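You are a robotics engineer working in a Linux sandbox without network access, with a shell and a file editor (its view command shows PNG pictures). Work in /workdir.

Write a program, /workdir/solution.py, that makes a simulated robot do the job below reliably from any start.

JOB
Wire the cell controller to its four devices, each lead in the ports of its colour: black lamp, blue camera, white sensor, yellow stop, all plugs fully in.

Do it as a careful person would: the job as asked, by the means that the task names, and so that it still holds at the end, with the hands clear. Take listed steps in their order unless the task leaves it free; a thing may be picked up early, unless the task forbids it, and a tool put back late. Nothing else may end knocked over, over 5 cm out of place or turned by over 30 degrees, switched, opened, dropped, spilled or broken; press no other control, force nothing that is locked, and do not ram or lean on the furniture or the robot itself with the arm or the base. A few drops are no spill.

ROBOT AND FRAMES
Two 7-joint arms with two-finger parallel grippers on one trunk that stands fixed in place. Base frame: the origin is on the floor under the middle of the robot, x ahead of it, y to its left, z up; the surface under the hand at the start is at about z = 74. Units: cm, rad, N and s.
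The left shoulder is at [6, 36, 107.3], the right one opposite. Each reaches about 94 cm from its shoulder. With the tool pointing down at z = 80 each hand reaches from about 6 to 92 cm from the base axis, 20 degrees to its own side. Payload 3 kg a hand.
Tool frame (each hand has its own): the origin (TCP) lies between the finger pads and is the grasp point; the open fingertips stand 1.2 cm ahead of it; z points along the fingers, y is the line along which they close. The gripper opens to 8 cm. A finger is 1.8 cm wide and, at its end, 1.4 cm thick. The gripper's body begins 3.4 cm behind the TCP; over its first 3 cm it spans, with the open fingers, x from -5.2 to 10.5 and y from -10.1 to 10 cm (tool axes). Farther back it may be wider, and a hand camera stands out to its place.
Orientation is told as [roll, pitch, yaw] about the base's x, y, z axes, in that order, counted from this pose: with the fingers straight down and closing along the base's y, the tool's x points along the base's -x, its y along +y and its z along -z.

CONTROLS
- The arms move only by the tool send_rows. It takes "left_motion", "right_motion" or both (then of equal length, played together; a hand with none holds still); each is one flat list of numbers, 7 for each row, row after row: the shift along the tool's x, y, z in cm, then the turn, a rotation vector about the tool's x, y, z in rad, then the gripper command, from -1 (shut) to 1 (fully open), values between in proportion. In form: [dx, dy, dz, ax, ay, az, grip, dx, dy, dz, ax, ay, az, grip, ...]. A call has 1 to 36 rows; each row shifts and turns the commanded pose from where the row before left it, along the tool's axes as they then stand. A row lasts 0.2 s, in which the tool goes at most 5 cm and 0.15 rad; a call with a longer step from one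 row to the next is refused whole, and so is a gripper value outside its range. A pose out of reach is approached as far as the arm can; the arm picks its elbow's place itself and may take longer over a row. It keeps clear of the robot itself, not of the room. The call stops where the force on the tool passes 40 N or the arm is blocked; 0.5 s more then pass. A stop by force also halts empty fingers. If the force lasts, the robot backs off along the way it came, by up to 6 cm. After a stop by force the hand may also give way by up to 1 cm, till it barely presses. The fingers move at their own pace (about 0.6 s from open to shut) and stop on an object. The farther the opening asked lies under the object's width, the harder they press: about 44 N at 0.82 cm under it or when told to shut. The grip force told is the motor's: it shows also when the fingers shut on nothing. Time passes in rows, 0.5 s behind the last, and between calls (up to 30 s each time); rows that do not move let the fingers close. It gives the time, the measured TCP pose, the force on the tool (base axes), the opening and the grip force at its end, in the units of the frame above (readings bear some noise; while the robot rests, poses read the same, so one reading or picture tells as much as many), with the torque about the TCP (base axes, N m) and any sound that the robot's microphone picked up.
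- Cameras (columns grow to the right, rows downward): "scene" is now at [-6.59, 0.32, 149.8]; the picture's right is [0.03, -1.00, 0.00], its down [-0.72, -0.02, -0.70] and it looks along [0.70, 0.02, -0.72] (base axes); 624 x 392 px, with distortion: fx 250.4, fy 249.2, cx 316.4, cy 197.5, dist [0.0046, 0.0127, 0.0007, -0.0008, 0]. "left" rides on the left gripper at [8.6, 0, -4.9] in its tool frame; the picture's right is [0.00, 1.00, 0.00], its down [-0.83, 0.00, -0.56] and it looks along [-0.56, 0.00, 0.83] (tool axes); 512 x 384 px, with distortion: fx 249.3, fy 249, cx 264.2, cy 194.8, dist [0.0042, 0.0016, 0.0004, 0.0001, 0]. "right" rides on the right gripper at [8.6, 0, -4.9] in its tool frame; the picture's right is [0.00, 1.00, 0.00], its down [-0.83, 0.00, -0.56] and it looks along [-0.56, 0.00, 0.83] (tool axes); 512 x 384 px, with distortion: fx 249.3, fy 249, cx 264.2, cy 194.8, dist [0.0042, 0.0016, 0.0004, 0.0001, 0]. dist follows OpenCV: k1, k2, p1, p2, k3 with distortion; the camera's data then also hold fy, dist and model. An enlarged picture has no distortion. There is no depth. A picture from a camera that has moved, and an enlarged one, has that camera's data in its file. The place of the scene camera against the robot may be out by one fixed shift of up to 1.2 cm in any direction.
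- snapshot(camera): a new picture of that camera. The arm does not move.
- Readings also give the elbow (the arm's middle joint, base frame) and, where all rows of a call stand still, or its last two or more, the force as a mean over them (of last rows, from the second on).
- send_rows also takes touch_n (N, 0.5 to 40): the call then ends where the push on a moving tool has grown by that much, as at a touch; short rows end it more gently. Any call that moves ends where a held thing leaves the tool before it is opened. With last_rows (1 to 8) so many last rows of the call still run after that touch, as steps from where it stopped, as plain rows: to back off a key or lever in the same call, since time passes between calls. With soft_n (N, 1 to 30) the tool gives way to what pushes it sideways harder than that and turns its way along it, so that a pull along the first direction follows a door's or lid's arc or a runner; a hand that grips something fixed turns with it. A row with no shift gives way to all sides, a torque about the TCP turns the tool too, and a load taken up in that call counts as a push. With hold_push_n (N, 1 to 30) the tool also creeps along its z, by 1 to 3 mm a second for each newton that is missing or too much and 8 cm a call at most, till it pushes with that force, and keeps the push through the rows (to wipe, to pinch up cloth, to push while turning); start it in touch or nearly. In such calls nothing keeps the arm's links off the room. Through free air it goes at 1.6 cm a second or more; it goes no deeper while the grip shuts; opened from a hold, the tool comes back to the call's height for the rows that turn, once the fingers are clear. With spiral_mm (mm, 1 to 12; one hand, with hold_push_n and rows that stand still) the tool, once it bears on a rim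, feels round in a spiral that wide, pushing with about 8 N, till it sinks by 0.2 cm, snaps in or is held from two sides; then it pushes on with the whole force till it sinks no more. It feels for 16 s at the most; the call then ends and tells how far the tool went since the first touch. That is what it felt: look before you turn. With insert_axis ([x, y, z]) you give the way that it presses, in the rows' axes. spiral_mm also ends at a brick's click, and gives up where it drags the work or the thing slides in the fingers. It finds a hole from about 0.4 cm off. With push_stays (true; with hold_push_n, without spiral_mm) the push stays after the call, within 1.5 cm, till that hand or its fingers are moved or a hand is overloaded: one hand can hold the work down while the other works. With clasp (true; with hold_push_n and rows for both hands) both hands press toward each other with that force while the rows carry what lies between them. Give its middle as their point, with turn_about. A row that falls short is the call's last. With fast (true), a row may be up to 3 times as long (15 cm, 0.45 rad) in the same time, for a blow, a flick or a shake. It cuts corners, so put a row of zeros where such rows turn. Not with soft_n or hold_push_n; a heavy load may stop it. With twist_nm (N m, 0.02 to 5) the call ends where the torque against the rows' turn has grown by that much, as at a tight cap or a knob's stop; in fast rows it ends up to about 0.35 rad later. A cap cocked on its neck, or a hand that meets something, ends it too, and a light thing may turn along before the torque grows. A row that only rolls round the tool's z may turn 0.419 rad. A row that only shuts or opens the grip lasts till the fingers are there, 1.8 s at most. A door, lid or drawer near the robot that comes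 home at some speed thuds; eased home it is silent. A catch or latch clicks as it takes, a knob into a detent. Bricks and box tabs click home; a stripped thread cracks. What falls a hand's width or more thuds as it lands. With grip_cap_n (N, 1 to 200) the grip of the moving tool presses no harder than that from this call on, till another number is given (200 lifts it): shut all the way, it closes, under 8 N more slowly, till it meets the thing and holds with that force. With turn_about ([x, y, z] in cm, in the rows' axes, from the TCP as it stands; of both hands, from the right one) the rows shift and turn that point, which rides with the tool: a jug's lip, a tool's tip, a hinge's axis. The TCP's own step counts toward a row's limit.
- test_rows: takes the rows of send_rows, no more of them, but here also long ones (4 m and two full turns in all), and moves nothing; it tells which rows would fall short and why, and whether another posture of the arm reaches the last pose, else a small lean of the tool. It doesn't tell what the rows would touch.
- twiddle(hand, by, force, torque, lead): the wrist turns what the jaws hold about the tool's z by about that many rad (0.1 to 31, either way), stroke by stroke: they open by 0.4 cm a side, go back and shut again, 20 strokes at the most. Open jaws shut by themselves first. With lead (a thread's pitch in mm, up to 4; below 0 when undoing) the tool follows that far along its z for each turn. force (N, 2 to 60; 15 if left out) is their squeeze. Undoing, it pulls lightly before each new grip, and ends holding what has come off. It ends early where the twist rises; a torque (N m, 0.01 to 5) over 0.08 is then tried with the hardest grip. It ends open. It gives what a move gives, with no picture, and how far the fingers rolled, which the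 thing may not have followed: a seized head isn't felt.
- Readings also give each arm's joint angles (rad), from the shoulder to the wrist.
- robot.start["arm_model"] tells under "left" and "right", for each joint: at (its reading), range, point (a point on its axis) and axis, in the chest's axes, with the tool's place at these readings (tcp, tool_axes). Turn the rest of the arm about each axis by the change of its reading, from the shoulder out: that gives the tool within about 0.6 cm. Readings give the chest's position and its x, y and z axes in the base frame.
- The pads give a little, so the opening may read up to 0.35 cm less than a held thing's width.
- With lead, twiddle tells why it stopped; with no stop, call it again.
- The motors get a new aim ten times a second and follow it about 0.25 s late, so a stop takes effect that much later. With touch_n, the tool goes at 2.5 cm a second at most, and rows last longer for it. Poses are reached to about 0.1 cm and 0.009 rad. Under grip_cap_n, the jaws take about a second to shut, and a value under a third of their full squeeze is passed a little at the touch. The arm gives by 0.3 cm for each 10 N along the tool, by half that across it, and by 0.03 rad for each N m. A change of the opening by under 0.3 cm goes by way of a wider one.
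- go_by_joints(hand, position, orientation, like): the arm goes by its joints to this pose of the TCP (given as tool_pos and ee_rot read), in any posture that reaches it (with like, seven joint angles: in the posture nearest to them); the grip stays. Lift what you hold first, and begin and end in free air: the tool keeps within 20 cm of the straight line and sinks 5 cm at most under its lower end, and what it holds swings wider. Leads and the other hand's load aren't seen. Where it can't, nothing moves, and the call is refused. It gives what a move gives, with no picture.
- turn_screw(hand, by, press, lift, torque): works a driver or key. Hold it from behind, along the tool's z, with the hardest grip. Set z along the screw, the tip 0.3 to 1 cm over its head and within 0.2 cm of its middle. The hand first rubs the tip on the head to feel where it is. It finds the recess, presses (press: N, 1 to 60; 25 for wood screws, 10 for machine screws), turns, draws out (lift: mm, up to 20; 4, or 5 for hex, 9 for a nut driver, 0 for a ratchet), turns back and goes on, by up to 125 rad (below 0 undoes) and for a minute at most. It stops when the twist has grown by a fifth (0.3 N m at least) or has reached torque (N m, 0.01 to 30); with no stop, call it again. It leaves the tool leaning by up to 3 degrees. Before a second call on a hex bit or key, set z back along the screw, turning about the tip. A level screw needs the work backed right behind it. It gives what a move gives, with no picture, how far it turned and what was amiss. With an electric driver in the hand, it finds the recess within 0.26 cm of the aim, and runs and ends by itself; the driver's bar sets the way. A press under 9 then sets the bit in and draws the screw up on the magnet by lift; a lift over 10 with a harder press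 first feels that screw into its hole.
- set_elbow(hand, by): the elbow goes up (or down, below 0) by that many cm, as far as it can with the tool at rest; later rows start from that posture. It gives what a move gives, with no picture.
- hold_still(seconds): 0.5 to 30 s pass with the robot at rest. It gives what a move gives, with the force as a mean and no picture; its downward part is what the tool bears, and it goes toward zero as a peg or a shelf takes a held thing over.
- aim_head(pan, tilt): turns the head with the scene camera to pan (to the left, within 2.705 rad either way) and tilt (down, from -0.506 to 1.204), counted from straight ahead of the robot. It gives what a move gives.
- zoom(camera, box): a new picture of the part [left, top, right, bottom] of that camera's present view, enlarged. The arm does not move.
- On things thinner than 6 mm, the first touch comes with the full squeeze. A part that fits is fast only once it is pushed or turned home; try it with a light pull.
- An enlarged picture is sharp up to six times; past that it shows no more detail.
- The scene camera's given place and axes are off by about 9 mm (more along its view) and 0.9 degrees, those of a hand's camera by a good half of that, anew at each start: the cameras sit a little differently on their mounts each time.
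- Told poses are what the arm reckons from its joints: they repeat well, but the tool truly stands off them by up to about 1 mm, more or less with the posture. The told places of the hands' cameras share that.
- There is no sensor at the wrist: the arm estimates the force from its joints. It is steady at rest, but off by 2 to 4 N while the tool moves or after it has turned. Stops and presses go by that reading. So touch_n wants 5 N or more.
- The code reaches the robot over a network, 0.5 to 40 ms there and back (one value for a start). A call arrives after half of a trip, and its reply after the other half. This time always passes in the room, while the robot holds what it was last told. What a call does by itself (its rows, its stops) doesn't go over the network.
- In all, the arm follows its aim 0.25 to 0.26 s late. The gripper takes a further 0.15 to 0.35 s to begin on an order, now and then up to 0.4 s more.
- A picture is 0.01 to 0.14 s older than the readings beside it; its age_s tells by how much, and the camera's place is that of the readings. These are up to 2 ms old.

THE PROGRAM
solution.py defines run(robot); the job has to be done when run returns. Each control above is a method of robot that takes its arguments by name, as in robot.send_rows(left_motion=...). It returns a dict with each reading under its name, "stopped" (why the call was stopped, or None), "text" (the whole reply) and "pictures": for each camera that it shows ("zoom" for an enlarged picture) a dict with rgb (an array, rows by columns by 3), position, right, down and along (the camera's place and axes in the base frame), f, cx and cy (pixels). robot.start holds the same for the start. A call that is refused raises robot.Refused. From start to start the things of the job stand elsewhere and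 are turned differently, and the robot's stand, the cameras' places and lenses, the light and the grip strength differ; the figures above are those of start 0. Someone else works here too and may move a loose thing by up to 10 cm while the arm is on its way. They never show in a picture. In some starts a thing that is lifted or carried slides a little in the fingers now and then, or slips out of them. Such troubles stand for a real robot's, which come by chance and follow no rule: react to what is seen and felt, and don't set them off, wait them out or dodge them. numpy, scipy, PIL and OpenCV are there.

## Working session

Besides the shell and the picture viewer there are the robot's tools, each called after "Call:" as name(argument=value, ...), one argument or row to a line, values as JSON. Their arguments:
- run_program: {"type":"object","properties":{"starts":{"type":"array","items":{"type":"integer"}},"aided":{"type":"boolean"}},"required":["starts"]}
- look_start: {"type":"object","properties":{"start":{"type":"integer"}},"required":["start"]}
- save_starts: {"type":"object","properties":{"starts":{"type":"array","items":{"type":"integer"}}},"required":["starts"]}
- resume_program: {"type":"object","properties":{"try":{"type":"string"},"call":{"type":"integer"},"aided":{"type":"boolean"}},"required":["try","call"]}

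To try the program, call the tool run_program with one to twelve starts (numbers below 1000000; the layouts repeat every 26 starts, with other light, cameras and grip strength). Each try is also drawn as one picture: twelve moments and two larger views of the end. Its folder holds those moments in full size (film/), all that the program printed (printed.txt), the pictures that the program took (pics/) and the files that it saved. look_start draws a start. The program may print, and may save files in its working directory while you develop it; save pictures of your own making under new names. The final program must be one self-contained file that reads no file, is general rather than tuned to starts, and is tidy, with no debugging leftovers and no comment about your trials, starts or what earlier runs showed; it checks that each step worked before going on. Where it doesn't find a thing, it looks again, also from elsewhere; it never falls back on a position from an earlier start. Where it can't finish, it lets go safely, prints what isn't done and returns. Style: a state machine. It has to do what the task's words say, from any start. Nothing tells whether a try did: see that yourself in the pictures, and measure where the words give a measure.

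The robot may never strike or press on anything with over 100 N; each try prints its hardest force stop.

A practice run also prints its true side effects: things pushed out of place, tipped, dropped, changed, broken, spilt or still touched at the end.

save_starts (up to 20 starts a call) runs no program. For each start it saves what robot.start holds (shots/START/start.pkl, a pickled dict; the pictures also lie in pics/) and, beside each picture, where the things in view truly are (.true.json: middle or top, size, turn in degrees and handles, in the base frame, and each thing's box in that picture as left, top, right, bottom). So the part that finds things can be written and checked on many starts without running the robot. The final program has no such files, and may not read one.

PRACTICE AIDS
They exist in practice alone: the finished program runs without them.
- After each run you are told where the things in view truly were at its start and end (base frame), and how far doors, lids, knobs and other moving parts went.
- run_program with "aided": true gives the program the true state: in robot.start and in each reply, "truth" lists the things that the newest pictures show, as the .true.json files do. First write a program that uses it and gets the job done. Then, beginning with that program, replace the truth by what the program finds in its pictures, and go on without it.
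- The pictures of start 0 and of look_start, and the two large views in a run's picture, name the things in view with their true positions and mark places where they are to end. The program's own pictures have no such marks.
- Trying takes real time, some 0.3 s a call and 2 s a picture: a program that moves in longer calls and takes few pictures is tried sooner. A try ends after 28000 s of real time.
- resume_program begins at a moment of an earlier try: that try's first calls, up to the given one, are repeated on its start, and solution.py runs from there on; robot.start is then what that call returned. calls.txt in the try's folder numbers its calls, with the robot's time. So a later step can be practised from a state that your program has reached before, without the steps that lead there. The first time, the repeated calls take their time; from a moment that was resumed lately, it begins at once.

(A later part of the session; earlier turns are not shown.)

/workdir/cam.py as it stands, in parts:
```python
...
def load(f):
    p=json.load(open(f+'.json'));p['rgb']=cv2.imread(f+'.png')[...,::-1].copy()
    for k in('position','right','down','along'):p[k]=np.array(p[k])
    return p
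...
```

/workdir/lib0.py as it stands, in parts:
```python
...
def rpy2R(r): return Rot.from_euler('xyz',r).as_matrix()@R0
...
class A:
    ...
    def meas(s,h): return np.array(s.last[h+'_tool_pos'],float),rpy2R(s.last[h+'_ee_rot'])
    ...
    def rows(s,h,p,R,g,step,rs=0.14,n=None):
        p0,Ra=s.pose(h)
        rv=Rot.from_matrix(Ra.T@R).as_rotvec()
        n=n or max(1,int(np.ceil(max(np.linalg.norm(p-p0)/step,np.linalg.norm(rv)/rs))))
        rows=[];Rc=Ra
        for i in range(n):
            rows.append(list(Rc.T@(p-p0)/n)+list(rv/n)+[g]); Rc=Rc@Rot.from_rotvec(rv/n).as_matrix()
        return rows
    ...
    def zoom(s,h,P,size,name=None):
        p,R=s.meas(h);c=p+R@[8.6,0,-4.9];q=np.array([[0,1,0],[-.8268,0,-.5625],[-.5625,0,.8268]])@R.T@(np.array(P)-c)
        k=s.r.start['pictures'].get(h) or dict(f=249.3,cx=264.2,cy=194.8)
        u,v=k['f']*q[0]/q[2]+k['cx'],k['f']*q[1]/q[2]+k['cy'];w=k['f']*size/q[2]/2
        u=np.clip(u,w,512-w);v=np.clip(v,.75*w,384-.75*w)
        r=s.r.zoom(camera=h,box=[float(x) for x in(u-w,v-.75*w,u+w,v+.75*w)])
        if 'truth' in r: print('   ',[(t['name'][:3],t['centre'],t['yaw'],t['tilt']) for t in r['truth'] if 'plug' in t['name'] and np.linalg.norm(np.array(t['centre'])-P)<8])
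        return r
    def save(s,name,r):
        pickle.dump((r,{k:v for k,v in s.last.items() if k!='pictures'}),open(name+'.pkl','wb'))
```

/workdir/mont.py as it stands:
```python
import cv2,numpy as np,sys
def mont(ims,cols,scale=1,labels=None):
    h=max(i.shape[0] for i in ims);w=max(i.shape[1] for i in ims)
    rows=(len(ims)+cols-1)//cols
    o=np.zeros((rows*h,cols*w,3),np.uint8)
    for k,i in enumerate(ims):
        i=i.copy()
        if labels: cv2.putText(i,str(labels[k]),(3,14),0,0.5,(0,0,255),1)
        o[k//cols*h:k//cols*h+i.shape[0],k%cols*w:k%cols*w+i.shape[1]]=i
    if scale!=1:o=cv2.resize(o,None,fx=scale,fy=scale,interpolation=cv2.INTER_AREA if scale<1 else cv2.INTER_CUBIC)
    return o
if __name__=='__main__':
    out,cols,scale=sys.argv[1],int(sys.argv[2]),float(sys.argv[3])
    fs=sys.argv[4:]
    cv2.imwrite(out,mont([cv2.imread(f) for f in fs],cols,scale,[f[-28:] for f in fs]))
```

```bash
cd /workdir; ls -la --time-style=full-iso runs; for d in $(ls -d runs/* | tail -3); do cat $d/printed.txt | sed 's/go [a-z]* //; s/gap//' | cut -c1-220; done; python3 mont.py v/a.png 4 1 $(for d in $(ls -d runs/* | tail -3); do ls $d/pics/*.png | tail -n +4 | grep -v scene; done)
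```

```text
total 32
drwxr-xr-x 8 agent agent 4096 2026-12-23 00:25:24.749736283 +0000 .
drwxr-xr-x 7 agent agent 4096 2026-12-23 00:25:04.209737205 +0000 ..
drwxr-xr-x 4 agent agent 4096 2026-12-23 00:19:57.585750975 +0000 003_start0
drwxr-xr-x 4 agent agent 4096 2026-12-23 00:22:22.117744485 +0000 004_start0
drwxr-xr-x 4 agent agent 4096 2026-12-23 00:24:43.245738147 +0000 005_start0
drwxr-xr-x 4 agent agent 4096 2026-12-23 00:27:46.005729939 +0000 006_start0
drwxr-xr-x 4 agent agent 4096 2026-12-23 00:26:06.617734403 +0000 006_start14
drwxr-xr-x 4 agent agent 4096 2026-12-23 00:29:08.553726232 +0000 006_start8
[ 45. -40.  95.] [0. 0. 0.] -> [44.91, -39.96, 94.97] [0.002, -0.003, 0.002] F [-1.0, 0.4, 0.1]  8.01 0.1 None t 1.7
[65.1 28.8 82.7] [ 0.    -0.45   1.571] -> [65.09, 28.74, 82.67] [-0.002, -0.449, 1.574] F [2.3, -2.8, -4.6]  3.55 0.1 None t 4.7
[65.1 28.8 75.6] [ 0.    -0.45   1.571] -> [65.14, 28.72, 75.6] [0.0, -0.448, 1.571] F [2.0, -1.4, -4.0]  3.55 0.1 None t 6.0
[65.1 28.8 75.6] [ 0.    -0.45   1.571] -> [65.14, 28.73, 75.59] [0.0, -0.448, 1.569] F [1.9, -1.9, -4.5]  1.62 43.9 None t 7.1
[65.1 28.8 79.7] [ 0.    -0.45   1.571] -> [65.12, 28.78, 79.68] [0.0, -0.448, 1.569] F [3.8, -3.2, -6.0]  1.62 44.1 None t 8.2
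[62.   25.   78.89] [ 0.   -0.45  0.  ] -> [62.0, 24.97, 78.92] [-0.002, -0.456, 0.005] F [2.0, 1.5, -2.4]  1.62 43.6 None t 11.2
TEST black 0 0 0 0 0
[73.4  25.   78.89] [ 0.   -0.45  0.  ] -> [73.39, 25.02, 78.9] [-0.002, -0.454, 0.005] F [1.4, 1.2, -1.5]  1.62 43.6 None t 12.6
   EXTRA {'heard': 'snap', 'stopped in row 10 (left hand)': "the force on the tool changed by as much as was asked; the commanded pose now lies on the row's line, as far along as the tool got"}
[75.7  25.   78.89] [ 0.   -0.45  0.  ] -> [74.88, 25.02, 78.86] [0.0, -0.445, 0.0] F [-2.6, -0.9, -0.6]  1.62 44.2 stopped in row 10 (left hand): the force on the tool changed by as much as was asked; the commanded pose
   EXTRA {'heard': 'pop'}
[73.   25.   78.89] [ 0.   -0.45  0.  ] -> [73.06, 24.96, 78.98] [0.0, -0.456, 0.0] F [1.0, 0.1, -0.1]  1.62 44.5 None t 16.5
TEST black 0.12 0 0 0 0
[73.4  25.12 78.89] [ 0.   -0.45  0.  ] -> [73.42, 25.14, 78.91] [0.0, -0.454, 0.0] F [0.3, -0.9, 0.4]  1.62 43.7 None t 17.2
   EXTRA {'heard': 'snap', 'stopped in row 10 (left hand)': "the force on the tool changed by as much as was asked; the commanded pose now lies on the row's line, as far along as the tool got"}
[75.7  25.12 78.89] [ 0.   -0.45  0.  ] -> [74.88, 25.01, 78.89] [0.002, -0.447, -0.003] F [-4.2, 0.5, -0.6]  1.62 44.4 stopped in row 10 (left hand): the force on the tool changed by as much as was asked; the commanded 
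   EXTRA {'heard': 'pop'}
[73.   25.12 78.89] [ 0.   -0.45  0.  ] -> [73.06, 25.16, 79.0] [0.0, -0.458, 0.003] F [1.0, -0.8, -1.9]  1.62 44.6 None t 21.1
TEST black -0.2 0 0 0 0
[73.4  24.8  78.89] [ 0.   -0.45  0.  ] -> [73.46, 24.91, 78.9] [-0.002, -0.458, 0.005] F [-0.1, 0.3, -1.1]  1.62 44.1 None t 21.8
   EXTRA {'heard': 'snap', 'stopped in row 10 (left hand)': "the force on the tool changed by as much as was asked; the commanded pose now lies on the row's line, as far along as the tool got"}
[75.7  24.8  78.89] [ 0.   -0.45  0.  ] -> [74.87, 25.01, 78.88] [0.002, -0.452, 0.003] F [-1.2, 1.4, -2.0]  1.62 43.9 stopped in row 10 (left hand): the force on the tool changed by as much as was asked; the commanded p
   EXTRA {'heard': 'pop'}
[73.   24.8  78.89] [ 0.   -0.45  0.  ] -> [73.1, 24.69, 78.99] [-0.009, -0.456, 0.003] F [0.0, 0.9, -1.3]  1.62 43.9 None t 25.8
TEST black 0 0.12 0 0 0
[73.4  25.   79.01] [ 0.   -0.45  0.  ] -> [73.42, 24.83, 79.09] [-0.009, -0.454, 0.003] F [-0.2, 0.6, -0.9]  1.62 43.7 None t 26.5
   EXTRA {'heard': 'snap', 'stopped in row 10 (left hand)': "the force on the tool changed by as much as was asked; the commanded pose now lies on the row's line, as far along as the tool got"}
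[75.7  25.   79.01] [ 0.   -0.45  0.  ] -> [74.88, 25.03, 78.92] [-0.004, -0.45, 0.003] F [-1.6, 2.0, -1.7]  1.62 44.3 stopped in row 10 (left hand): the force on the tool changed by as much as was asked; the commanded p
   EXTRA {'heard': 'pop'}
[73.   25.   79.01] [ 0.   -0.45  0.  ] -> [73.06, 24.81, 79.21] [-0.005, -0.454, 0.001] F [1.7, -0.6, -0.2]  1.62 43.9 None t 30.4
TEST black 0 -0.2 0 0 0
[73.4  25.   78.69] [ 0.   -0.45  0.  ] -> [73.42, 24.85, 78.82] [-0.005, -0.452, 0.002] F [0.1, -0.1, 0.6]  1.62 44.1 None t 31.1
   EXTRA {'heard': 'snap', 'stopped in row 10 (left hand)': "the force on the tool changed by as much as was asked; the commanded pose now lies on the row's line, as far along as the tool got"}
[75.7  25.   78.69] [ 0.   -0.45  0.  ] -> [74.87, 25.01, 78.91] [0.0, -0.447, 0.003] F [-3.0, 0.9, -0.3]  1.62 44.0 stopped in row 10 (left hand): the force on the tool changed by as much as was asked; the commanded pos
   EXTRA {'heard': 'pop'}
[73.   25.   78.69] [ 0.   -0.45  0.  ] -> [73.08, 24.87, 78.58] [0.0, -0.455, -0.005] F [0.7, 0.6, 0.1]  1.62 43.7 None t 35.0
TEST black 0 0 0 0.06 0
[73.46 25.   79.07] [ 0.   -0.39  0.  ] -> [73.48, 24.8, 79.03] [-0.003, -0.403, -0.004] F [-1.2, -0.2, -0.4]  1.62 43.9 None t 35.7
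   EXTRA {'heard': 'snap', 'stopped in row 10 (left hand)': "the force on the tool changed by as much as was asked; the commanded pose now lies on the row's line, as far along as the tool got"}
[75.76 25.   79.07] [ 0.   -0.39  0.  ] -> [74.9, 25.0, 79.03] [0.002, -0.398, 0.0] F [-2.2, 3.1, -0.3]  1.62 43.6 stopped in row 10 (left hand): the force on the tool changed by as much as was asked; the commanded pose 
   EXTRA {'heard': 'pop'}
[73.06 25.   79.07] [ 0.   -0.39  0.  ] -> [73.11, 24.86, 79.07] [0.0, -0.393, -0.007] F [1.8, 0.2, 0.0]  1.62 43.8 None t 39.5
TEST black 0 0 0.1 0 0
[73.4  24.91 78.89] [ 0.111 -0.448 -0.048] -> [73.48, 24.72, 78.81] [0.105, -0.445, -0.05] F [0.5, -0.2, 1.3]  1.62 44.1 None t 40.4
   EXTRA {'heard': 'snap', 'stopped in row 10 (left hand)': "the force on the tool changed by as much as was asked; the commanded pose now lies on the row's line, as far along as the tool got"}
[75.7  24.91 78.89] [ 0.111 -0.448 -0.048] -> [74.87, 24.94, 78.89] [0.105, -0.445, -0.049] F [-1.4, 2.1, -2.2]  1.62 44.2 stopped in row 10 (left hand): the force on the tool changed by as much as was asked; the command
   EXTRA {'heard': 'pop'}
[73.   24.91 78.89] [ 0.111 -0.448 -0.048] -> [73.11, 24.75, 78.91] [0.113, -0.45, -0.05] F [2.8, -1.1, -1.6]  1.62 43.8 None t 44.2
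TEST black 0 0 0 0 0.08
[73.41 24.76 78.89] [ 0.   -0.45  0.08] -> [73.43, 24.55, 78.83] [0.002, -0.452, 0.079] F [0.8, 0.2, -1.8]  1.62 43.9 None t 45.0
   EXTRA {'heard': 'snap', 'stopped in row 9 (left hand)': "the force on the tool changed by as much as was asked; the commanded pose now lies on the row's line, as far along as the tool got"}
[75.71 24.76 78.89] [ 0.   -0.45  0.08] -> [74.82, 24.79, 78.9] [0.004, -0.452, 0.079] F [-1.1, 2.6, -1.2]  1.62 43.7 stopped in row 9 (left hand): the force on the tool changed by as much as was asked; the commanded pos
   EXTRA {'heard': 'pop'}
[73.01 24.76 78.89] [ 0.   -0.45  0.08] -> [73.05, 24.56, 78.89] [0.002, -0.452, 0.077] F [1.2, -1.3, -0.5]  1.62 43.9 None t 48.6
TEST black 0 0 0 -0.12 0
[73.32 25.   78.52] [ 0.   -0.57  0.  ] -> [73.39, 24.78, 78.5] [0.0, -0.576, -0.007] F [-0.4, -0.1, 0.3]  1.62 43.8 None t 49.5
   EXTRA {'heard': 'snap', 'stopped in row 9 (left hand)': "the force on the tool changed by as much as was asked; the commanded pose now lies on the row's line, as far along as the tool got"}
[75.62 25.   78.52] [ 0.   -0.57  0.  ] -> [74.66, 25.01, 78.55] [0.003, -0.571, 0.0] F [4.8, 2.3, 0.6]  1.62 43.7 stopped in row 9 (left hand): the force on the tool changed by as much as was asked; the commanded pose n
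   EXTRA {'heard': 'pop'}
[72.92 25.   78.52] [ 0.   -0.57  0.  ] -> [72.69, 24.79, 78.41] [-0.007, -0.571, -0.003] F [0.4, 1.4, -0.8]  1.62 44.4 None t 52.9
TEST black 0.3 0 0 0 0
[73.4  25.3  78.89] [ 0.   -0.45  0.  ] -> [73.22, 25.04, 78.83] [-0.005, -0.449, -0.002] F [1.2, 0.3, -0.8]  1.62 44.5 None t 53.8
   EXTRA {'heard': 'snap', 'stopped in row 10 (left hand)': "the force on the tool changed by as much as was asked; the commanded pose now lies on the row's line, as far along as the tool got"}
[75.7  25.3  78.89] [ 0.   -0.45  0.  ] -> [74.89, 25.03, 78.9] [-0.005, -0.449, 0.0] F [-3.3, 0.8, 0.4]  1.62 43.6 stopped in row 10 (left hand): the force on the tool changed by as much as was asked; the commanded pose
   EXTRA {'heard': 'pop'}
[73.   25.3  78.89] [ 0.   -0.45  0.  ] -> [73.1, 25.41, 78.81] [0.003, -0.452, -0.003] F [-0.8, 0.0, 1.8]  1.62 44.0 None t 57.8
TEST black 0 0 0 0 0
[73.4  25.   78.89] [ 0.   -0.45  0.  ] -> [73.39, 25.07, 78.76] [0.003, -0.45, -0.005] F [-1.5, 0.5, 0.9]  1.62 43.9 None t 58.5
   EXTRA {'heard': 'snap', 'stopped in row 10 (left hand)': "the force on the tool changed by as much as was asked; the commanded pose now lies on the row's line, as far along as the tool got"}
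[75.7  25.   78.89] [ 0.   -0.45  0.  ] -> [74.88, 25.02, 78.89] [0.005, -0.447, -0.005] F [-2.0, -1.0, -0.1]  1.62 43.7 stopped in row 10 (left hand): the force on the tool changed by as much as was asked; the commanded
   EXTRA {'heard': 'pop'}
[73.   25.   78.89] [ 0.   -0.45  0.  ] -> [73.13, 25.06, 78.84] [-0.005, -0.451, 0.0] F [3.0, 0.2, -1.4]  1.62 43.9 None t 62.4
    [('bla', [73.7, 25.1, 78.0], -90.0, 90), ('whi', [73.6, 25.4, 74.7], -2.0, 90)]
[70.   12.05 82.  ] [ 0.   -0.45  0.  ] -> [70.01, 12.11, 82.06] [0.002, -0.45, 0.0] F [0.6, -0.8, -1.6]  0.0 27.1 None t 2.6
[74.   12.05 78.5 ] [ 0.   -0.45  0.  ] -> [73.99, 12.07, 78.53] [0.002, -0.45, 0.0] F [-0.5, -0.6, -0.9]  0.0 27.4 None t 3.7
[75.45 12.05 77.5 ] [ 0.   -0.45  0.  ] -> [75.46, 12.02, 77.41] [0.002, -0.452, 0.0] F [1.8, 0.2, -1.5]  0.0 27.4 None t 5.5
   EXTRA {'stopped in row 6 (left hand)': "the force on the tool changed by as much as was asked; the commanded pose now lies on the row's line, as far along as the tool got"}
[75.45 12.05 76.  ] [ 0.   -0.45  0.  ] -> [75.47, 12.06, 76.88] [0.002, -0.452, 0.0] F [-0.8, -0.4, 2.1]  0.0 27.2 stopped in row 6 (left hand): the force on the tool changed by as much as was asked; the commanded pose 
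    [('whi', [76.0, 12.0, 74.7], -17.0, 90)]
[73.47 12.06 76.73] [ 0.   -0.45  0.  ] -> [73.53, 12.08, 76.76] [0.002, -0.452, 0.0] F [0.5, 1.1, 1.9]  0.0 27.5 None t 8.8
    [('whi', [75.5, 12.1, 74.7], -15.0, 90)]
[63.47 12.06 76.73] [ 0.   -0.45  0.  ] -> [63.53, 12.16, 76.7] [-0.002, -0.447, 0.002] F [-0.1, -1.7, 2.0]  0.0 27.3 None t 11.4
    []
[63.47 12.06 84.88] [ 0.   -0.45  0.  ] -> [63.47, 12.09, 84.85] [0.0, -0.445, 0.002] F [-1.5, -0.7, 0.8]  0.0 27.3 None t 12.6
[ 70.   -35.15  82.  ] [ 0.   -0.52  0.  ] -> [70.01, -35.24, 81.95] [0.004, -0.517, -0.005] F [-1.2, 0.4, 0.0]  0.0 24.3 None t 15.0
[ 74.   -35.15  78.5 ] [ 0.   -0.52  0.  ] -> [74.02, -35.22, 78.58] [0.004, -0.517, -0.005] F [-1.0, -0.2, 0.2]  0.0 24.5 None t 16.1
[ 75.45 -35.15  77.5 ] [ 0.   -0.52  0.  ] -> [75.45, -35.2, 77.52] [0.003, -0.517, -0.007] F [0.3, 0.9, 0.0]  0.0 24.5 None t 17.9
   EXTRA {'stopped in row 8 (right hand)': "the force on the tool changed by as much as was asked; the commanded pose now lies on the row's line, as far along as the tool got"}
[ 75.45 -35.15  76.  ] [ 0.   -0.52  0.  ] -> [75.43, -35.25, 76.87] [0.003, -0.517, -0.007] F [-0.4, -1.0, 0.4]  0.0 24.8 stopped in row 8 (right hand): the force on the tool changed by as much as was asked; the command
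    [('whi', [76.4, -35.1, 74.7], -170.0, 90)]
[ 73.43 -35.25  76.72] [ 0.   -0.52  0.  ] -> [73.44, -35.2, 76.69] [-0.007, -0.52, 0.007] F [0.5, -0.2, -1.3]  0.0 24.7 None t 21.7
    [('whi', [76.4, -35.1, 74.7], -170.0, 90)]
[ 63.43 -35.25  76.72] [ 0.   -0.52  0.  ] -> [63.43, -35.25, 76.66] [-0.007, -0.52, 0.007] F [0.5, -1.0, -1.1]  0.0 24.2 None t 24.3
    []
[ 63.43 -35.25  84.87] [ 0.   -0.52  0.  ] -> [63.36, -35.29, 84.83] [-0.007, -0.52, 0.007] F [-0.4, 0.8, -0.4]  0.0 25.2 None t 25.5
[45. 40. 95.] [0. 0. 0.] -> [44.96, 39.98, 95.01] [-0.002, 0.0, 0.002] F [0.0, -0.5, 0.1]  8.0 0.0 None t 1.4
[51.8 -9.5 82.7] [ 0.    -0.45  -1.571] -> [51.81, -9.61, 82.73] [0.003, -0.447, -1.579] F [-0.3, -0.4, 2.7]  3.59 0.1 None t 4.4
[51.8 -9.5 75.6] [ 0.    -0.45  -1.571] -> [51.8, -9.54, 75.59] [0.002, -0.45, -1.574] F [-2.7, 0.9, 1.7]  3.59 0.1 None t 5.7
[51.8 -9.5 75.6] [ 0.    -0.45  -1.571] -> [51.79, -9.55, 75.58] [0.002, -0.45, -1.574] F [-2.8, 0.5, 1.8]  1.62 43.7 None t 6.8
[51.8 -9.5 79.7] [ 0.    -0.45  -1.571] -> [51.77, -9.48, 79.72] [0.002, -0.45, -1.574] F [-1.9, 2.1, 1.6]  1.62 43.1 None t 7.9
[ 62.   -25.    78.88] [ 0.   -0.45  0.  ] -> [61.97, -24.98, 78.93] [-0.002, -0.452, 0.003] F [-0.4, 0.4, 0.1]  1.61 44.0 None t 10.8
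TEST yellow 0 0 0 0 0
[ 71.4  -25.    78.88] [ 0.   -0.45  0.  ] -> [71.33, -25.04, 78.89] [0.0, -0.449, 0.0] F [0.0, 0.8, -0.5]  1.61 44.3 None t 12.1
   EXTRA {'heard': 'snap', 'stopped in row 18 (right hand)': "the force on the tool changed by as much as was asked; the commanded pose now lies on the row's line, as far along as the tool got"}
[ 75.7  -25.    78.88] [ 0.   -0.45  0.  ] -> [75.06, -24.97, 78.94] [0.0, -0.443, 0.002] F [-1.6, 0.0, 0.5]  1.61 44.0 stopped in row 18 (right hand): the force on the tool changed by as much as was asked; the commanded
   EXTRA {'heard': 'pop'}
[ 71.   -25.    78.88] [ 0.   -0.45  0.  ] -> [71.03, -25.08, 78.94] [0.002, -0.452, -0.005] F [-0.2, -0.9, 0.4]  1.61 43.9 None t 18.3
TEST yellow 0.12 0 0 0 0
[ 71.4  -24.88  78.88] [ 0.   -0.45  0.  ] -> [71.4, -25.0, 78.87] [0.004, -0.459, -0.005] F [-0.8, -1.3, 0.9]  1.61 44.7 None t 19.0
   EXTRA {'heard': 'snap', 'stopped in row 18 (right hand)': "the force on the tool changed by as much as was asked; the commanded pose now lies on the row's line, as far along as the tool got"}
[ 75.7  -24.88  78.88] [ 0.   -0.45  0.  ] -> [75.08, -24.94, 78.91] [0.002, -0.452, -0.003] F [-2.7, 1.8, 0.1]  1.61 44.1 stopped in row 18 (right hand): the force on the tool changed by as much as was asked; the comman
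   EXTRA {'heard': 'pop'}
[ 71.   -24.88  78.88] [ 0.   -0.45  0.  ] -> [70.99, -24.87, 78.97] [-0.005, -0.461, -0.002] F [0.3, 0.2, 0.1]  1.61 44.5 None t 25.3
TEST yellow -0.2 0 0 0 0
[ 71.4  -25.2   78.88] [ 0.   -0.45  0.  ] -> [71.4, -25.19, 78.95] [-0.005, -0.459, -0.002] F [0.6, 0.1, -0.8]  1.61 43.8 None t 26.0
   EXTRA {'heard': 'snap'}
[ 75.7  -25.2   78.88] [ 0.   -0.45  0.  ] -> [75.08, -24.94, 78.91] [-0.007, -0.449, 0.004] F [-16.7, 3.0, 2.0]  1.61 43.9 None t 30.1
   EXTRA {'heard': 'pop'}
[ 71.   -25.2   78.88] [ 0.   -0.45  0.  ] -> [71.03, -25.19, 79.09] [-0.007, -0.454, 0.0] F [1.0, 0.6, -0.9]  1.61 43.6 None t 32.4
TEST yellow 0 0.12 0 0 0
[ 71.4 -25.   79. ] [ 0.   -0.45  0.  ] -> [71.4, -24.97, 79.16] [-0.007, -0.454, 0.0] F [0.2, 1.0, -0.4]  1.61 44.1 None t 33.1
   EXTRA {'heard': 'snap', 'stopped in row 18 (right hand)': "the force on the tool changed by as much as was asked; the commanded pose now lies on the row's line, as far along as the tool got"}
[ 75.7 -25.   79. ] [ 0.   -0.45  0.  ] -> [75.09, -24.94, 78.95] [-0.005, -0.442, 0.002] F [-2.2, 0.1, -0.4]  1.61 44.0 stopped in row 18 (right hand): the force on the tool changed by as much as was asked; the commande
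   EXTRA {'heard': 'pop'}
[ 71. -25.  79.] [ 0.   -0.45  0.  ] -> [71.07, -25.04, 79.03] [-0.004, -0.447, 0.004] F [0.8, -0.3, -1.5]  1.61 43.8 None t 39.4
TEST yellow 0 -0.2 0 0 0
[ 71.4  -25.    78.68] [ 0.   -0.45  0.  ] -> [71.38, -25.02, 78.68] [-0.002, -0.452, 0.002] F [-0.5, -0.7, -0.6]  1.61 43.4 None t 40.2
   EXTRA {'heard': 'snap', 'stopped in row 18 (right hand)': "the force on the tool changed by as much as was asked; the commanded pose now lies on the row's line, as far along as the tool got"}
[ 75.7  -25.    78.68] [ 0.   -0.45  0.  ] -> [75.07, -24.96, 78.88] [-0.004, -0.454, 0.002] F [-2.7, 1.6, 2.1]  1.61 44.2 stopped in row 18 (right hand): the force on the tool changed by as much as was asked; the comman
   EXTRA {'heard': 'pop'}
[ 71.   -25.    78.68] [ 0.   -0.45  0.  ] -> [71.01, -25.09, 78.54] [0.005, -0.443, -0.002] F [0.2, 1.1, 0.1]  1.61 43.7 None t 46.4
TEST yellow 0 0 0 0.06 0
[ 71.46 -25.    79.18] [ 0.   -0.39  0.  ] -> [71.47, -25.11, 79.01] [0.002, -0.386, 0.0] F [-0.2, 0.3, 0.5]  1.61 43.8 None t 47.1
   EXTRA {'stopped in row 14 (right hand)': "the force on the tool changed by as much as was asked; the commanded pose now lies on the row's line, as far along as the tool got"}
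[ 75.76 -25.    79.18] [ 0.   -0.39  0.  ] -> [73.97, -24.95, 79.09] [0.003, -0.394, 0.0] F [3.3, 0.8, -0.6]  1.61 43.9 stopped in row 14 (right hand): the force on the tool changed by as much as was asked; the commanded
[ 71.06 -25.    79.18] [ 0.   -0.39  0.  ] -> [71.08, -25.17, 79.17] [0.002, -0.379, -0.001] F [1.0, -0.8, -0.2]  1.61 43.8 None t 52.0
TEST yellow 0 0 0.1 0 0
[ 71.4  -25.09  78.88] [ 0.111 -0.448 -0.048] -> [71.3, -25.29, 78.88] [0.106, -0.436, -0.044] F [-0.7, 0.0, -0.5]  1.61 43.4 None t 52.8
   EXTRA {'heard': 'snap'}
[ 75.7  -25.09  78.88] [ 0.111 -0.448 -0.048] -> [75.1, -25.05, 78.89] [0.11, -0.438, -0.043] F [-16.5, 1.7, 3.7]  1.61 44.1 None t 56.9
   EXTRA {'heard': 'pop'}
[ 71.   -25.09  78.88] [ 0.111 -0.448 -0.048] -> [70.99, -25.24, 79.01] [0.11, -0.441, -0.049] F [1.1, 1.3, -1.6]  1.61 44.0 None t 59.0
TEST yellow 0 0 0 0 0.08
[ 71.42 -25.4   78.88] [ 0.   -0.45  0.08] -> [71.39, -25.53, 79.0] [0.002, -0.442, 0.079] F [0.8, 0.4, -0.8]  1.61 44.4 None t 59.8
   EXTRA {'stopped in row 15 (right hand)': "the force on the tool changed by as much as was asked; the commanded pose now lies on the row's line, as far along as the tool got"}
[ 75.72 -25.4   78.88] [ 0.   -0.45  0.08] -> [73.84, -25.26, 78.92] [0.005, -0.44, 0.072] F [0.4, 3.7, -0.6]  1.61 43.8 stopped in row 15 (right hand): the force on the tool changed by as much as was asked; the commande
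[ 71.02 -25.4   78.88] [ 0.   -0.45  0.08] -> [71.08, -25.72, 78.95] [-0.001, -0.45, 0.085] F [0.6, -0.4, 0.2]  1.61 44.2 None t 64.8
TEST yellow 0 0 0 -0.12 0
[ 71.33 -25.    78.28] [ 0.   -0.57  0.  ] -> [71.38, -25.29, 78.39] [-0.005, -0.573, 0.01] F [-0.7, -1.6, 0.8]  1.61 43.8 None t 65.7
   EXTRA {'stopped in row 12 (right hand)': "the force on the tool changed by as much as was asked; the commanded pose now lies on the row's line, as far along as the tool got"}
[ 75.63 -25.    78.28] [ 0.   -0.57  0.  ] -> [73.18, -25.0, 78.35] [-0.005, -0.568, 0.016] F [3.4, 3.4, 0.1]  1.61 44.1 stopped in row 12 (right hand): the force on the tool changed by as much as was asked; the commande
[ 70.93 -25.    78.28] [ 0.   -0.57  0.  ] -> [70.92, -25.34, 78.28] [-0.002, -0.572, -0.004] F [0.6, 1.3, -1.4]  1.61 44.0 None t 69.9
TEST yellow 0.3 0 0 0 0
[ 71.4  -24.7   78.88] [ 0.   -0.45  0.  ] -> [71.32, -24.97, 78.82] [-0.003, -0.457, -0.005] F [-0.1, 1.3, -0.5]  1.61 44.2 None t 70.6
   EXTRA {'heard': 'snap', 'stopped in row 18 (right hand)': "the force on the tool changed by as much as was asked; the commanded pose now lies on the row's line, as far along as the tool got"}
[ 75.7  -24.7   78.88] [ 0.   -0.45  0.  ] -> [75.08, -24.94, 78.87] [-0.003, -0.447, 0.0] F [-1.9, 1.7, 0.2]  1.61 44.1 stopped in row 18 (right hand): the force on the tool changed by as much as was asked; the commande
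   EXTRA {'heard': 'pop'}
[ 71.   -24.7   78.88] [ 0.   -0.45  0.  ] -> [71.07, -24.78, 78.99] [0.0, -0.455, -0.007] F [1.0, 0.5, -0.9]  1.61 44.0 None t 77.1
TEST yellow 0 0 0 0 0
[ 71.4  -25.    78.88] [ 0.   -0.45  0.  ] -> [71.5, -25.12, 78.98] [0.0, -0.455, -0.007] F [0.2, 0.1, -0.6]  1.61 43.9 None t 77.8
   EXTRA {'heard': 'snap', 'stopped in row 18 (right hand)': "the force on the tool changed by as much as was asked; the commanded pose now lies on the row's line, as far along as the tool got"}
[ 75.7  -25.    78.88] [ 0.   -0.45  0.  ] -> [75.09, -24.96, 78.89] [0.002, -0.447, 0.0] F [-0.1, 2.1, -2.0]  1.61 44.5 stopped in row 18 (right hand): the force on the tool changed by as much as was asked; the commande
   EXTRA {'heard': 'pop'}
[ 71.   -25.    78.88] [ 0.   -0.45  0.  ] -> [71.06, -25.18, 79.03] [0.003, -0.458, -0.011] F [1.1, 0.3, -0.2]  1.61 44.0 None t 84.1
    [('yel', [72.5, -25.2, 78.1], -90.0, 91)]
```

View /workdir/v/a.png

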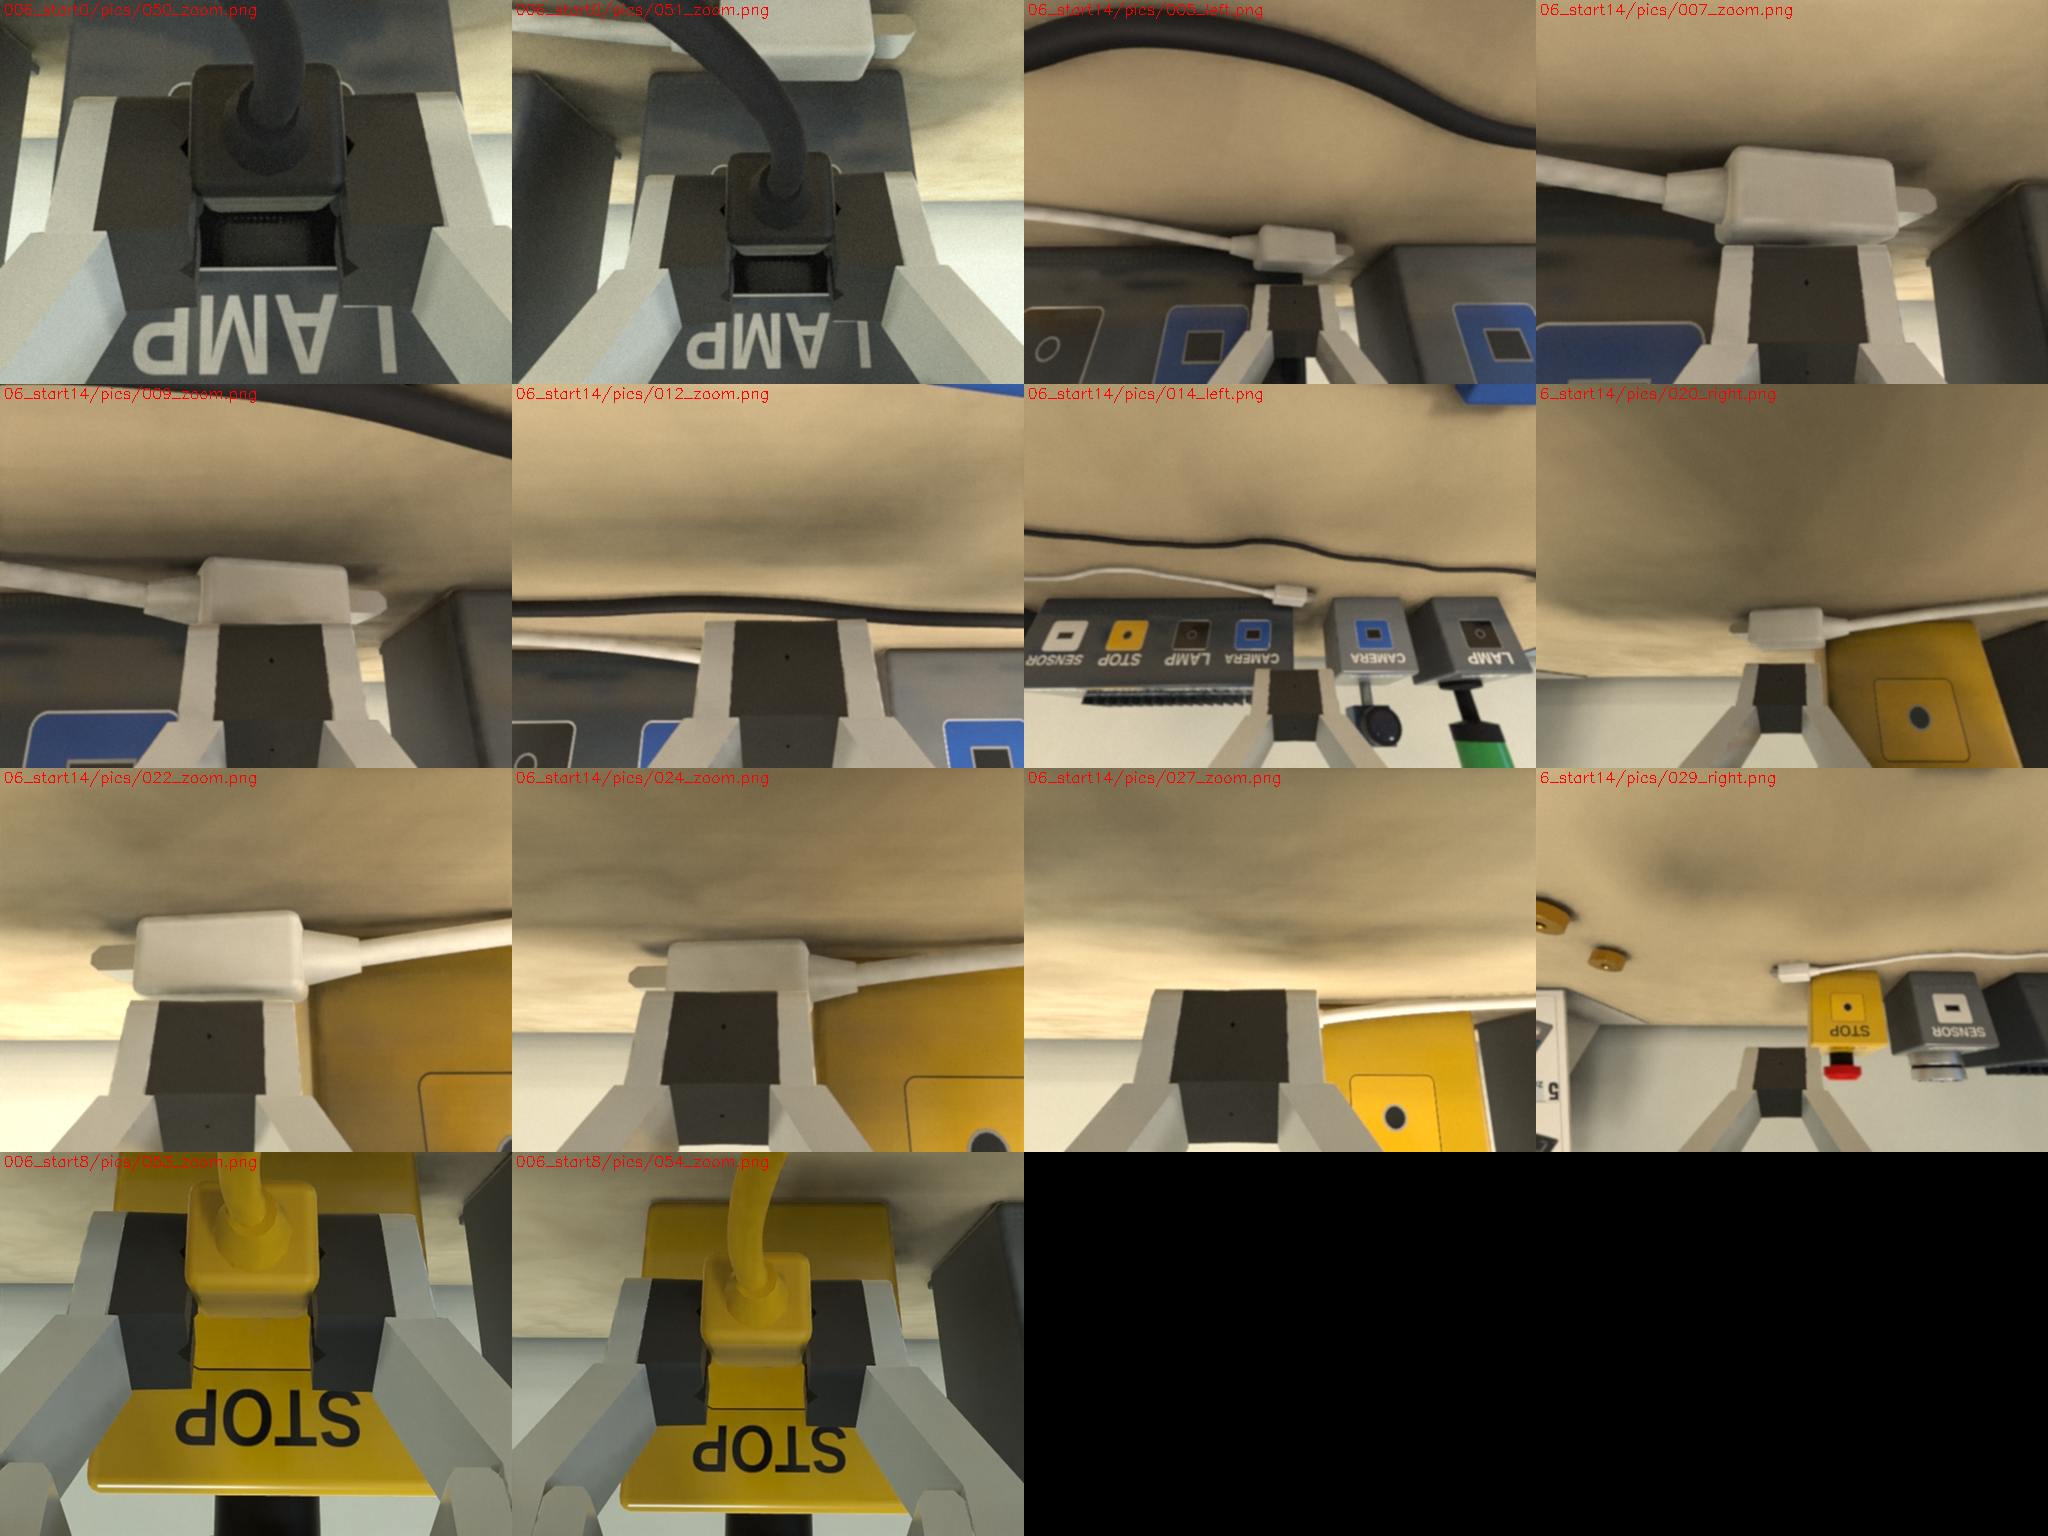

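```bash
cd /workdir
cat > exp2.py <<'E'
def both(a,T,g=None,step=4.5,**kw):
    T={h:(np.array(p,float),rpy2R(R) if np.ndim(R)==1 else R) for h,(p,R) in T.items()}
    for h in T:
        if g is not None:a.g[h]=g
    n=max(len(a.rows(h,*T[h],a.g[h],step)) for h in T)
    a.last=a.r.send_rows(**{h+'_motion':[float(x) for r in a.rows(h,*T[h],a.g[h],step,n=n) for x in r] for h in T},**kw)
    for h in T:a.cmd[h]=T[h] if not a.last['stopped'] else a.meas(h)
    e=max(np.linalg.norm(a.meas(h)[0]-T[h][0]) for h in T)
    if e>.3 or a.last['stopped']:print('ERR',e,a.last['stopped'],T)
def survey(a,name):
    from itertools import product
    for i,(y0,y1) in enumerate([(-3,46),(-46,3)]):
        k=a.r.start['pictures']['scene']
        P=np.array(list(product([28,77],[y0+a.yc,y1+a.yc],[74]))+[[77,a.yc,81]])-k['position']
        u=k['f']*(P@k['right'])/(P@k['along'])+k['cx'];v=k['f']*(P@k['down'])/(P@k['along'])+k['cy']
        r=a.r.zoom(camera='scene',box=[float(x) for x in (u.min(),v.min(),u.max(),v.max())]);a.save(name+str(i),r)
    return r['truth']
def run(robot):
    a=A(robot)
    y0=[t for t in robot.start['truth'] if t['name']=='yellow plug'][0]['centre'][0]
    a.yc=yc={58.3:-5,50.7:5,53.9:-5,51.6:5}.get(y0,0)
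    PARK={'left':([50,44,104],[0,-.2,0]),'right':([50,-44,104],[0,-.2,0])}
    k=0
    for back,side,up,roll,pitch,yaw in [(16,0,19,0,0.05,0),(18,-11,11,0.25,-.4,.6),(19,0,7,0,-.55,0),(18,11,11,-.25,-.4,-.6),(28,0,13,0,-.45,0)]:
        R=Rot.from_euler('z',yaw).as_matrix()@Rot.from_euler('x',roll).as_matrix()@rpy2R([0,pitch,0])
        both(a,{h:(np.array([77-back,yc+s*16+side,78+up])-R@[8.6,0,-4.9],R) for h,s in(('left',1),('right',-1))})
        l0=a.last
        a.last=robot.hold_still(seconds=.5)
        for h in('left','right'):a.save(f'cal{k}{h}',robot.snapshot(camera=h))
        k+=1
    both(a,PARK)
    T=survey(a,'sa')
    w=sorted([t['centre'] for t in T if t['name']=='white plug'],key=lambda c:c[1]);ym=(w[0][1]+w[1][1])/2
    pose=lambda x,z,p=-.45:{h:([x,ym+s*12.5,z],[0,p,0]) for h,s in(('left',1),('right',-1))}
    both(a,pose(70,82),g=1)
    both(a,pose(75.3,78,-.53),step=2)
    both(a,pose(75.3,75.6,-.53),step=.5,touch_n=10)
    both(a,pose(63,75.6),step=1.5)
    both(a,pose(65,82))
    both(a,PARK)
    T=survey(a,'sb')
E
cat lib0.py exp2.py > solution.py; python3 - <<'E'
import pickle,numpy as np
for s in range(0,26,2):
    d=pickle.load(open(f'shots/{s}/start.pkl','rb'))['pictures']
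    print(s,[(c,p['f'],p['cx'],p['cy'],p['dist'][0]) for c,p in d.items()],d['scene']['position'])
E
```

```text
0 [('scene', 250.4, 316.4, 197.5, np.float64(0.0046)), ('right', 249.3, 264.2, 194.8, np.float64(0.0042)), ('left', 249.3, 264.2, 194.8, np.float64(0.0042))] [ -6.59   0.32 149.8 ]
2 [('scene', 265.0, 316.4, 197.5, np.float64(0.0046)), ('right', 249.3, 264.2, 194.8, np.float64(0.0042)), ('left', 249.3, 264.2, 194.8, np.float64(0.0042))] [ -6.38  -0.44 150.18]
4 [('scene', 257.8, 316.4, 197.5, np.float64(0.0046)), ('right', 249.3, 264.2, 194.8, np.float64(0.0042)), ('left', 249.3, 264.2, 194.8, np.float64(0.0042))] [ -6.62  -1.3  149.92]
6 [('scene', 254.5, 316.4, 197.5, np.float64(0.0046)), ('right', 249.3, 264.2, 194.8, np.float64(0.0042)), ('left', 249.3, 264.2, 194.8, np.float64(0.0042))] [ -6.32   0.3  150.28]
8 [('scene', 241.8, 316.4, 197.5, np.float64(0.0046)), ('right', 249.3, 264.2, 194.8, np.float64(0.0042)), ('left', 249.3, 264.2, 194.8, np.float64(0.0042))] [ -6.85   1.79 149.71]
10 [('scene', 319.7, 316.4, 197.5, np.float64(0.0046)), ('right', 249.3, 264.2, 194.8, np.float64(0.0042)), ('left', 249.3, 264.2, 194.8, np.float64(0.0042))] [ -6.46  -1.29 150.17]
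12 [('scene', 251.8, 316.4, 197.5, np.float64(0.0046)), ('right', 249.3, 264.2, 194.8, np.float64(0.0042)), ('left', 249.3, 264.2, 194.8, np.float64(0.0042))] [ -6.33  -0.42 150.27]
14 [('scene', 239.1, 316.4, 197.5, np.float64(0.0046)), ('right', 249.3, 264.2, 194.8, np.float64(0.0042)), ('left', 249.3, 264.2, 194.8, np.float64(0.0042))] [ -6.46   0.92 150.11]
16 [('scene', 252.3, 316.4, 197.5, np.float64(0.0046)), ('right', 249.3, 264.2, 194.8, np.float64(0.0042)), ('left', 249.3, 264.2, 194.8, np.float64(0.0042))] [ -6.51  -0.56 149.98]
18 [('scene', 266.1, 316.4, 197.5, np.float64(0.0046)), ('right', 249.3, 264.2, 194.8, np.float64(0.0042)), ('left', 249.3, 264.2, 194.8, np.float64(0.0042))] [ -6.35   0.53 150.23]
20 [('scene', 240.7, 316.4, 197.5, np.float64(0.0046)), ('right', 249.3, 264.2, 194.8, np.float64(0.0042)), ('left', 249.3, 264.2, 194.8, np.float64(0.0042))] [ -6.68   1.14 149.8 ]
22 [('scene', 293.8, 316.4, 197.5, np.float64(0.0046)), ('right', 249.3, 264.2, 194.8, np.float64(0.0042)), ('left', 249.3, 264.2, 194.8, np.float64(0.0042))] [ -6.28  -0.3  150.34]
24 [('scene', 278.3, 316.4, 197.5, np.float64(0.0046)), ('right', 249.3, 264.2, 194.8, np.float64(0.0042)), ('left', 249.3, 264.2, 194.8, np.float64(0.0042))] [ -6.57  -0.64 149.89]
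```

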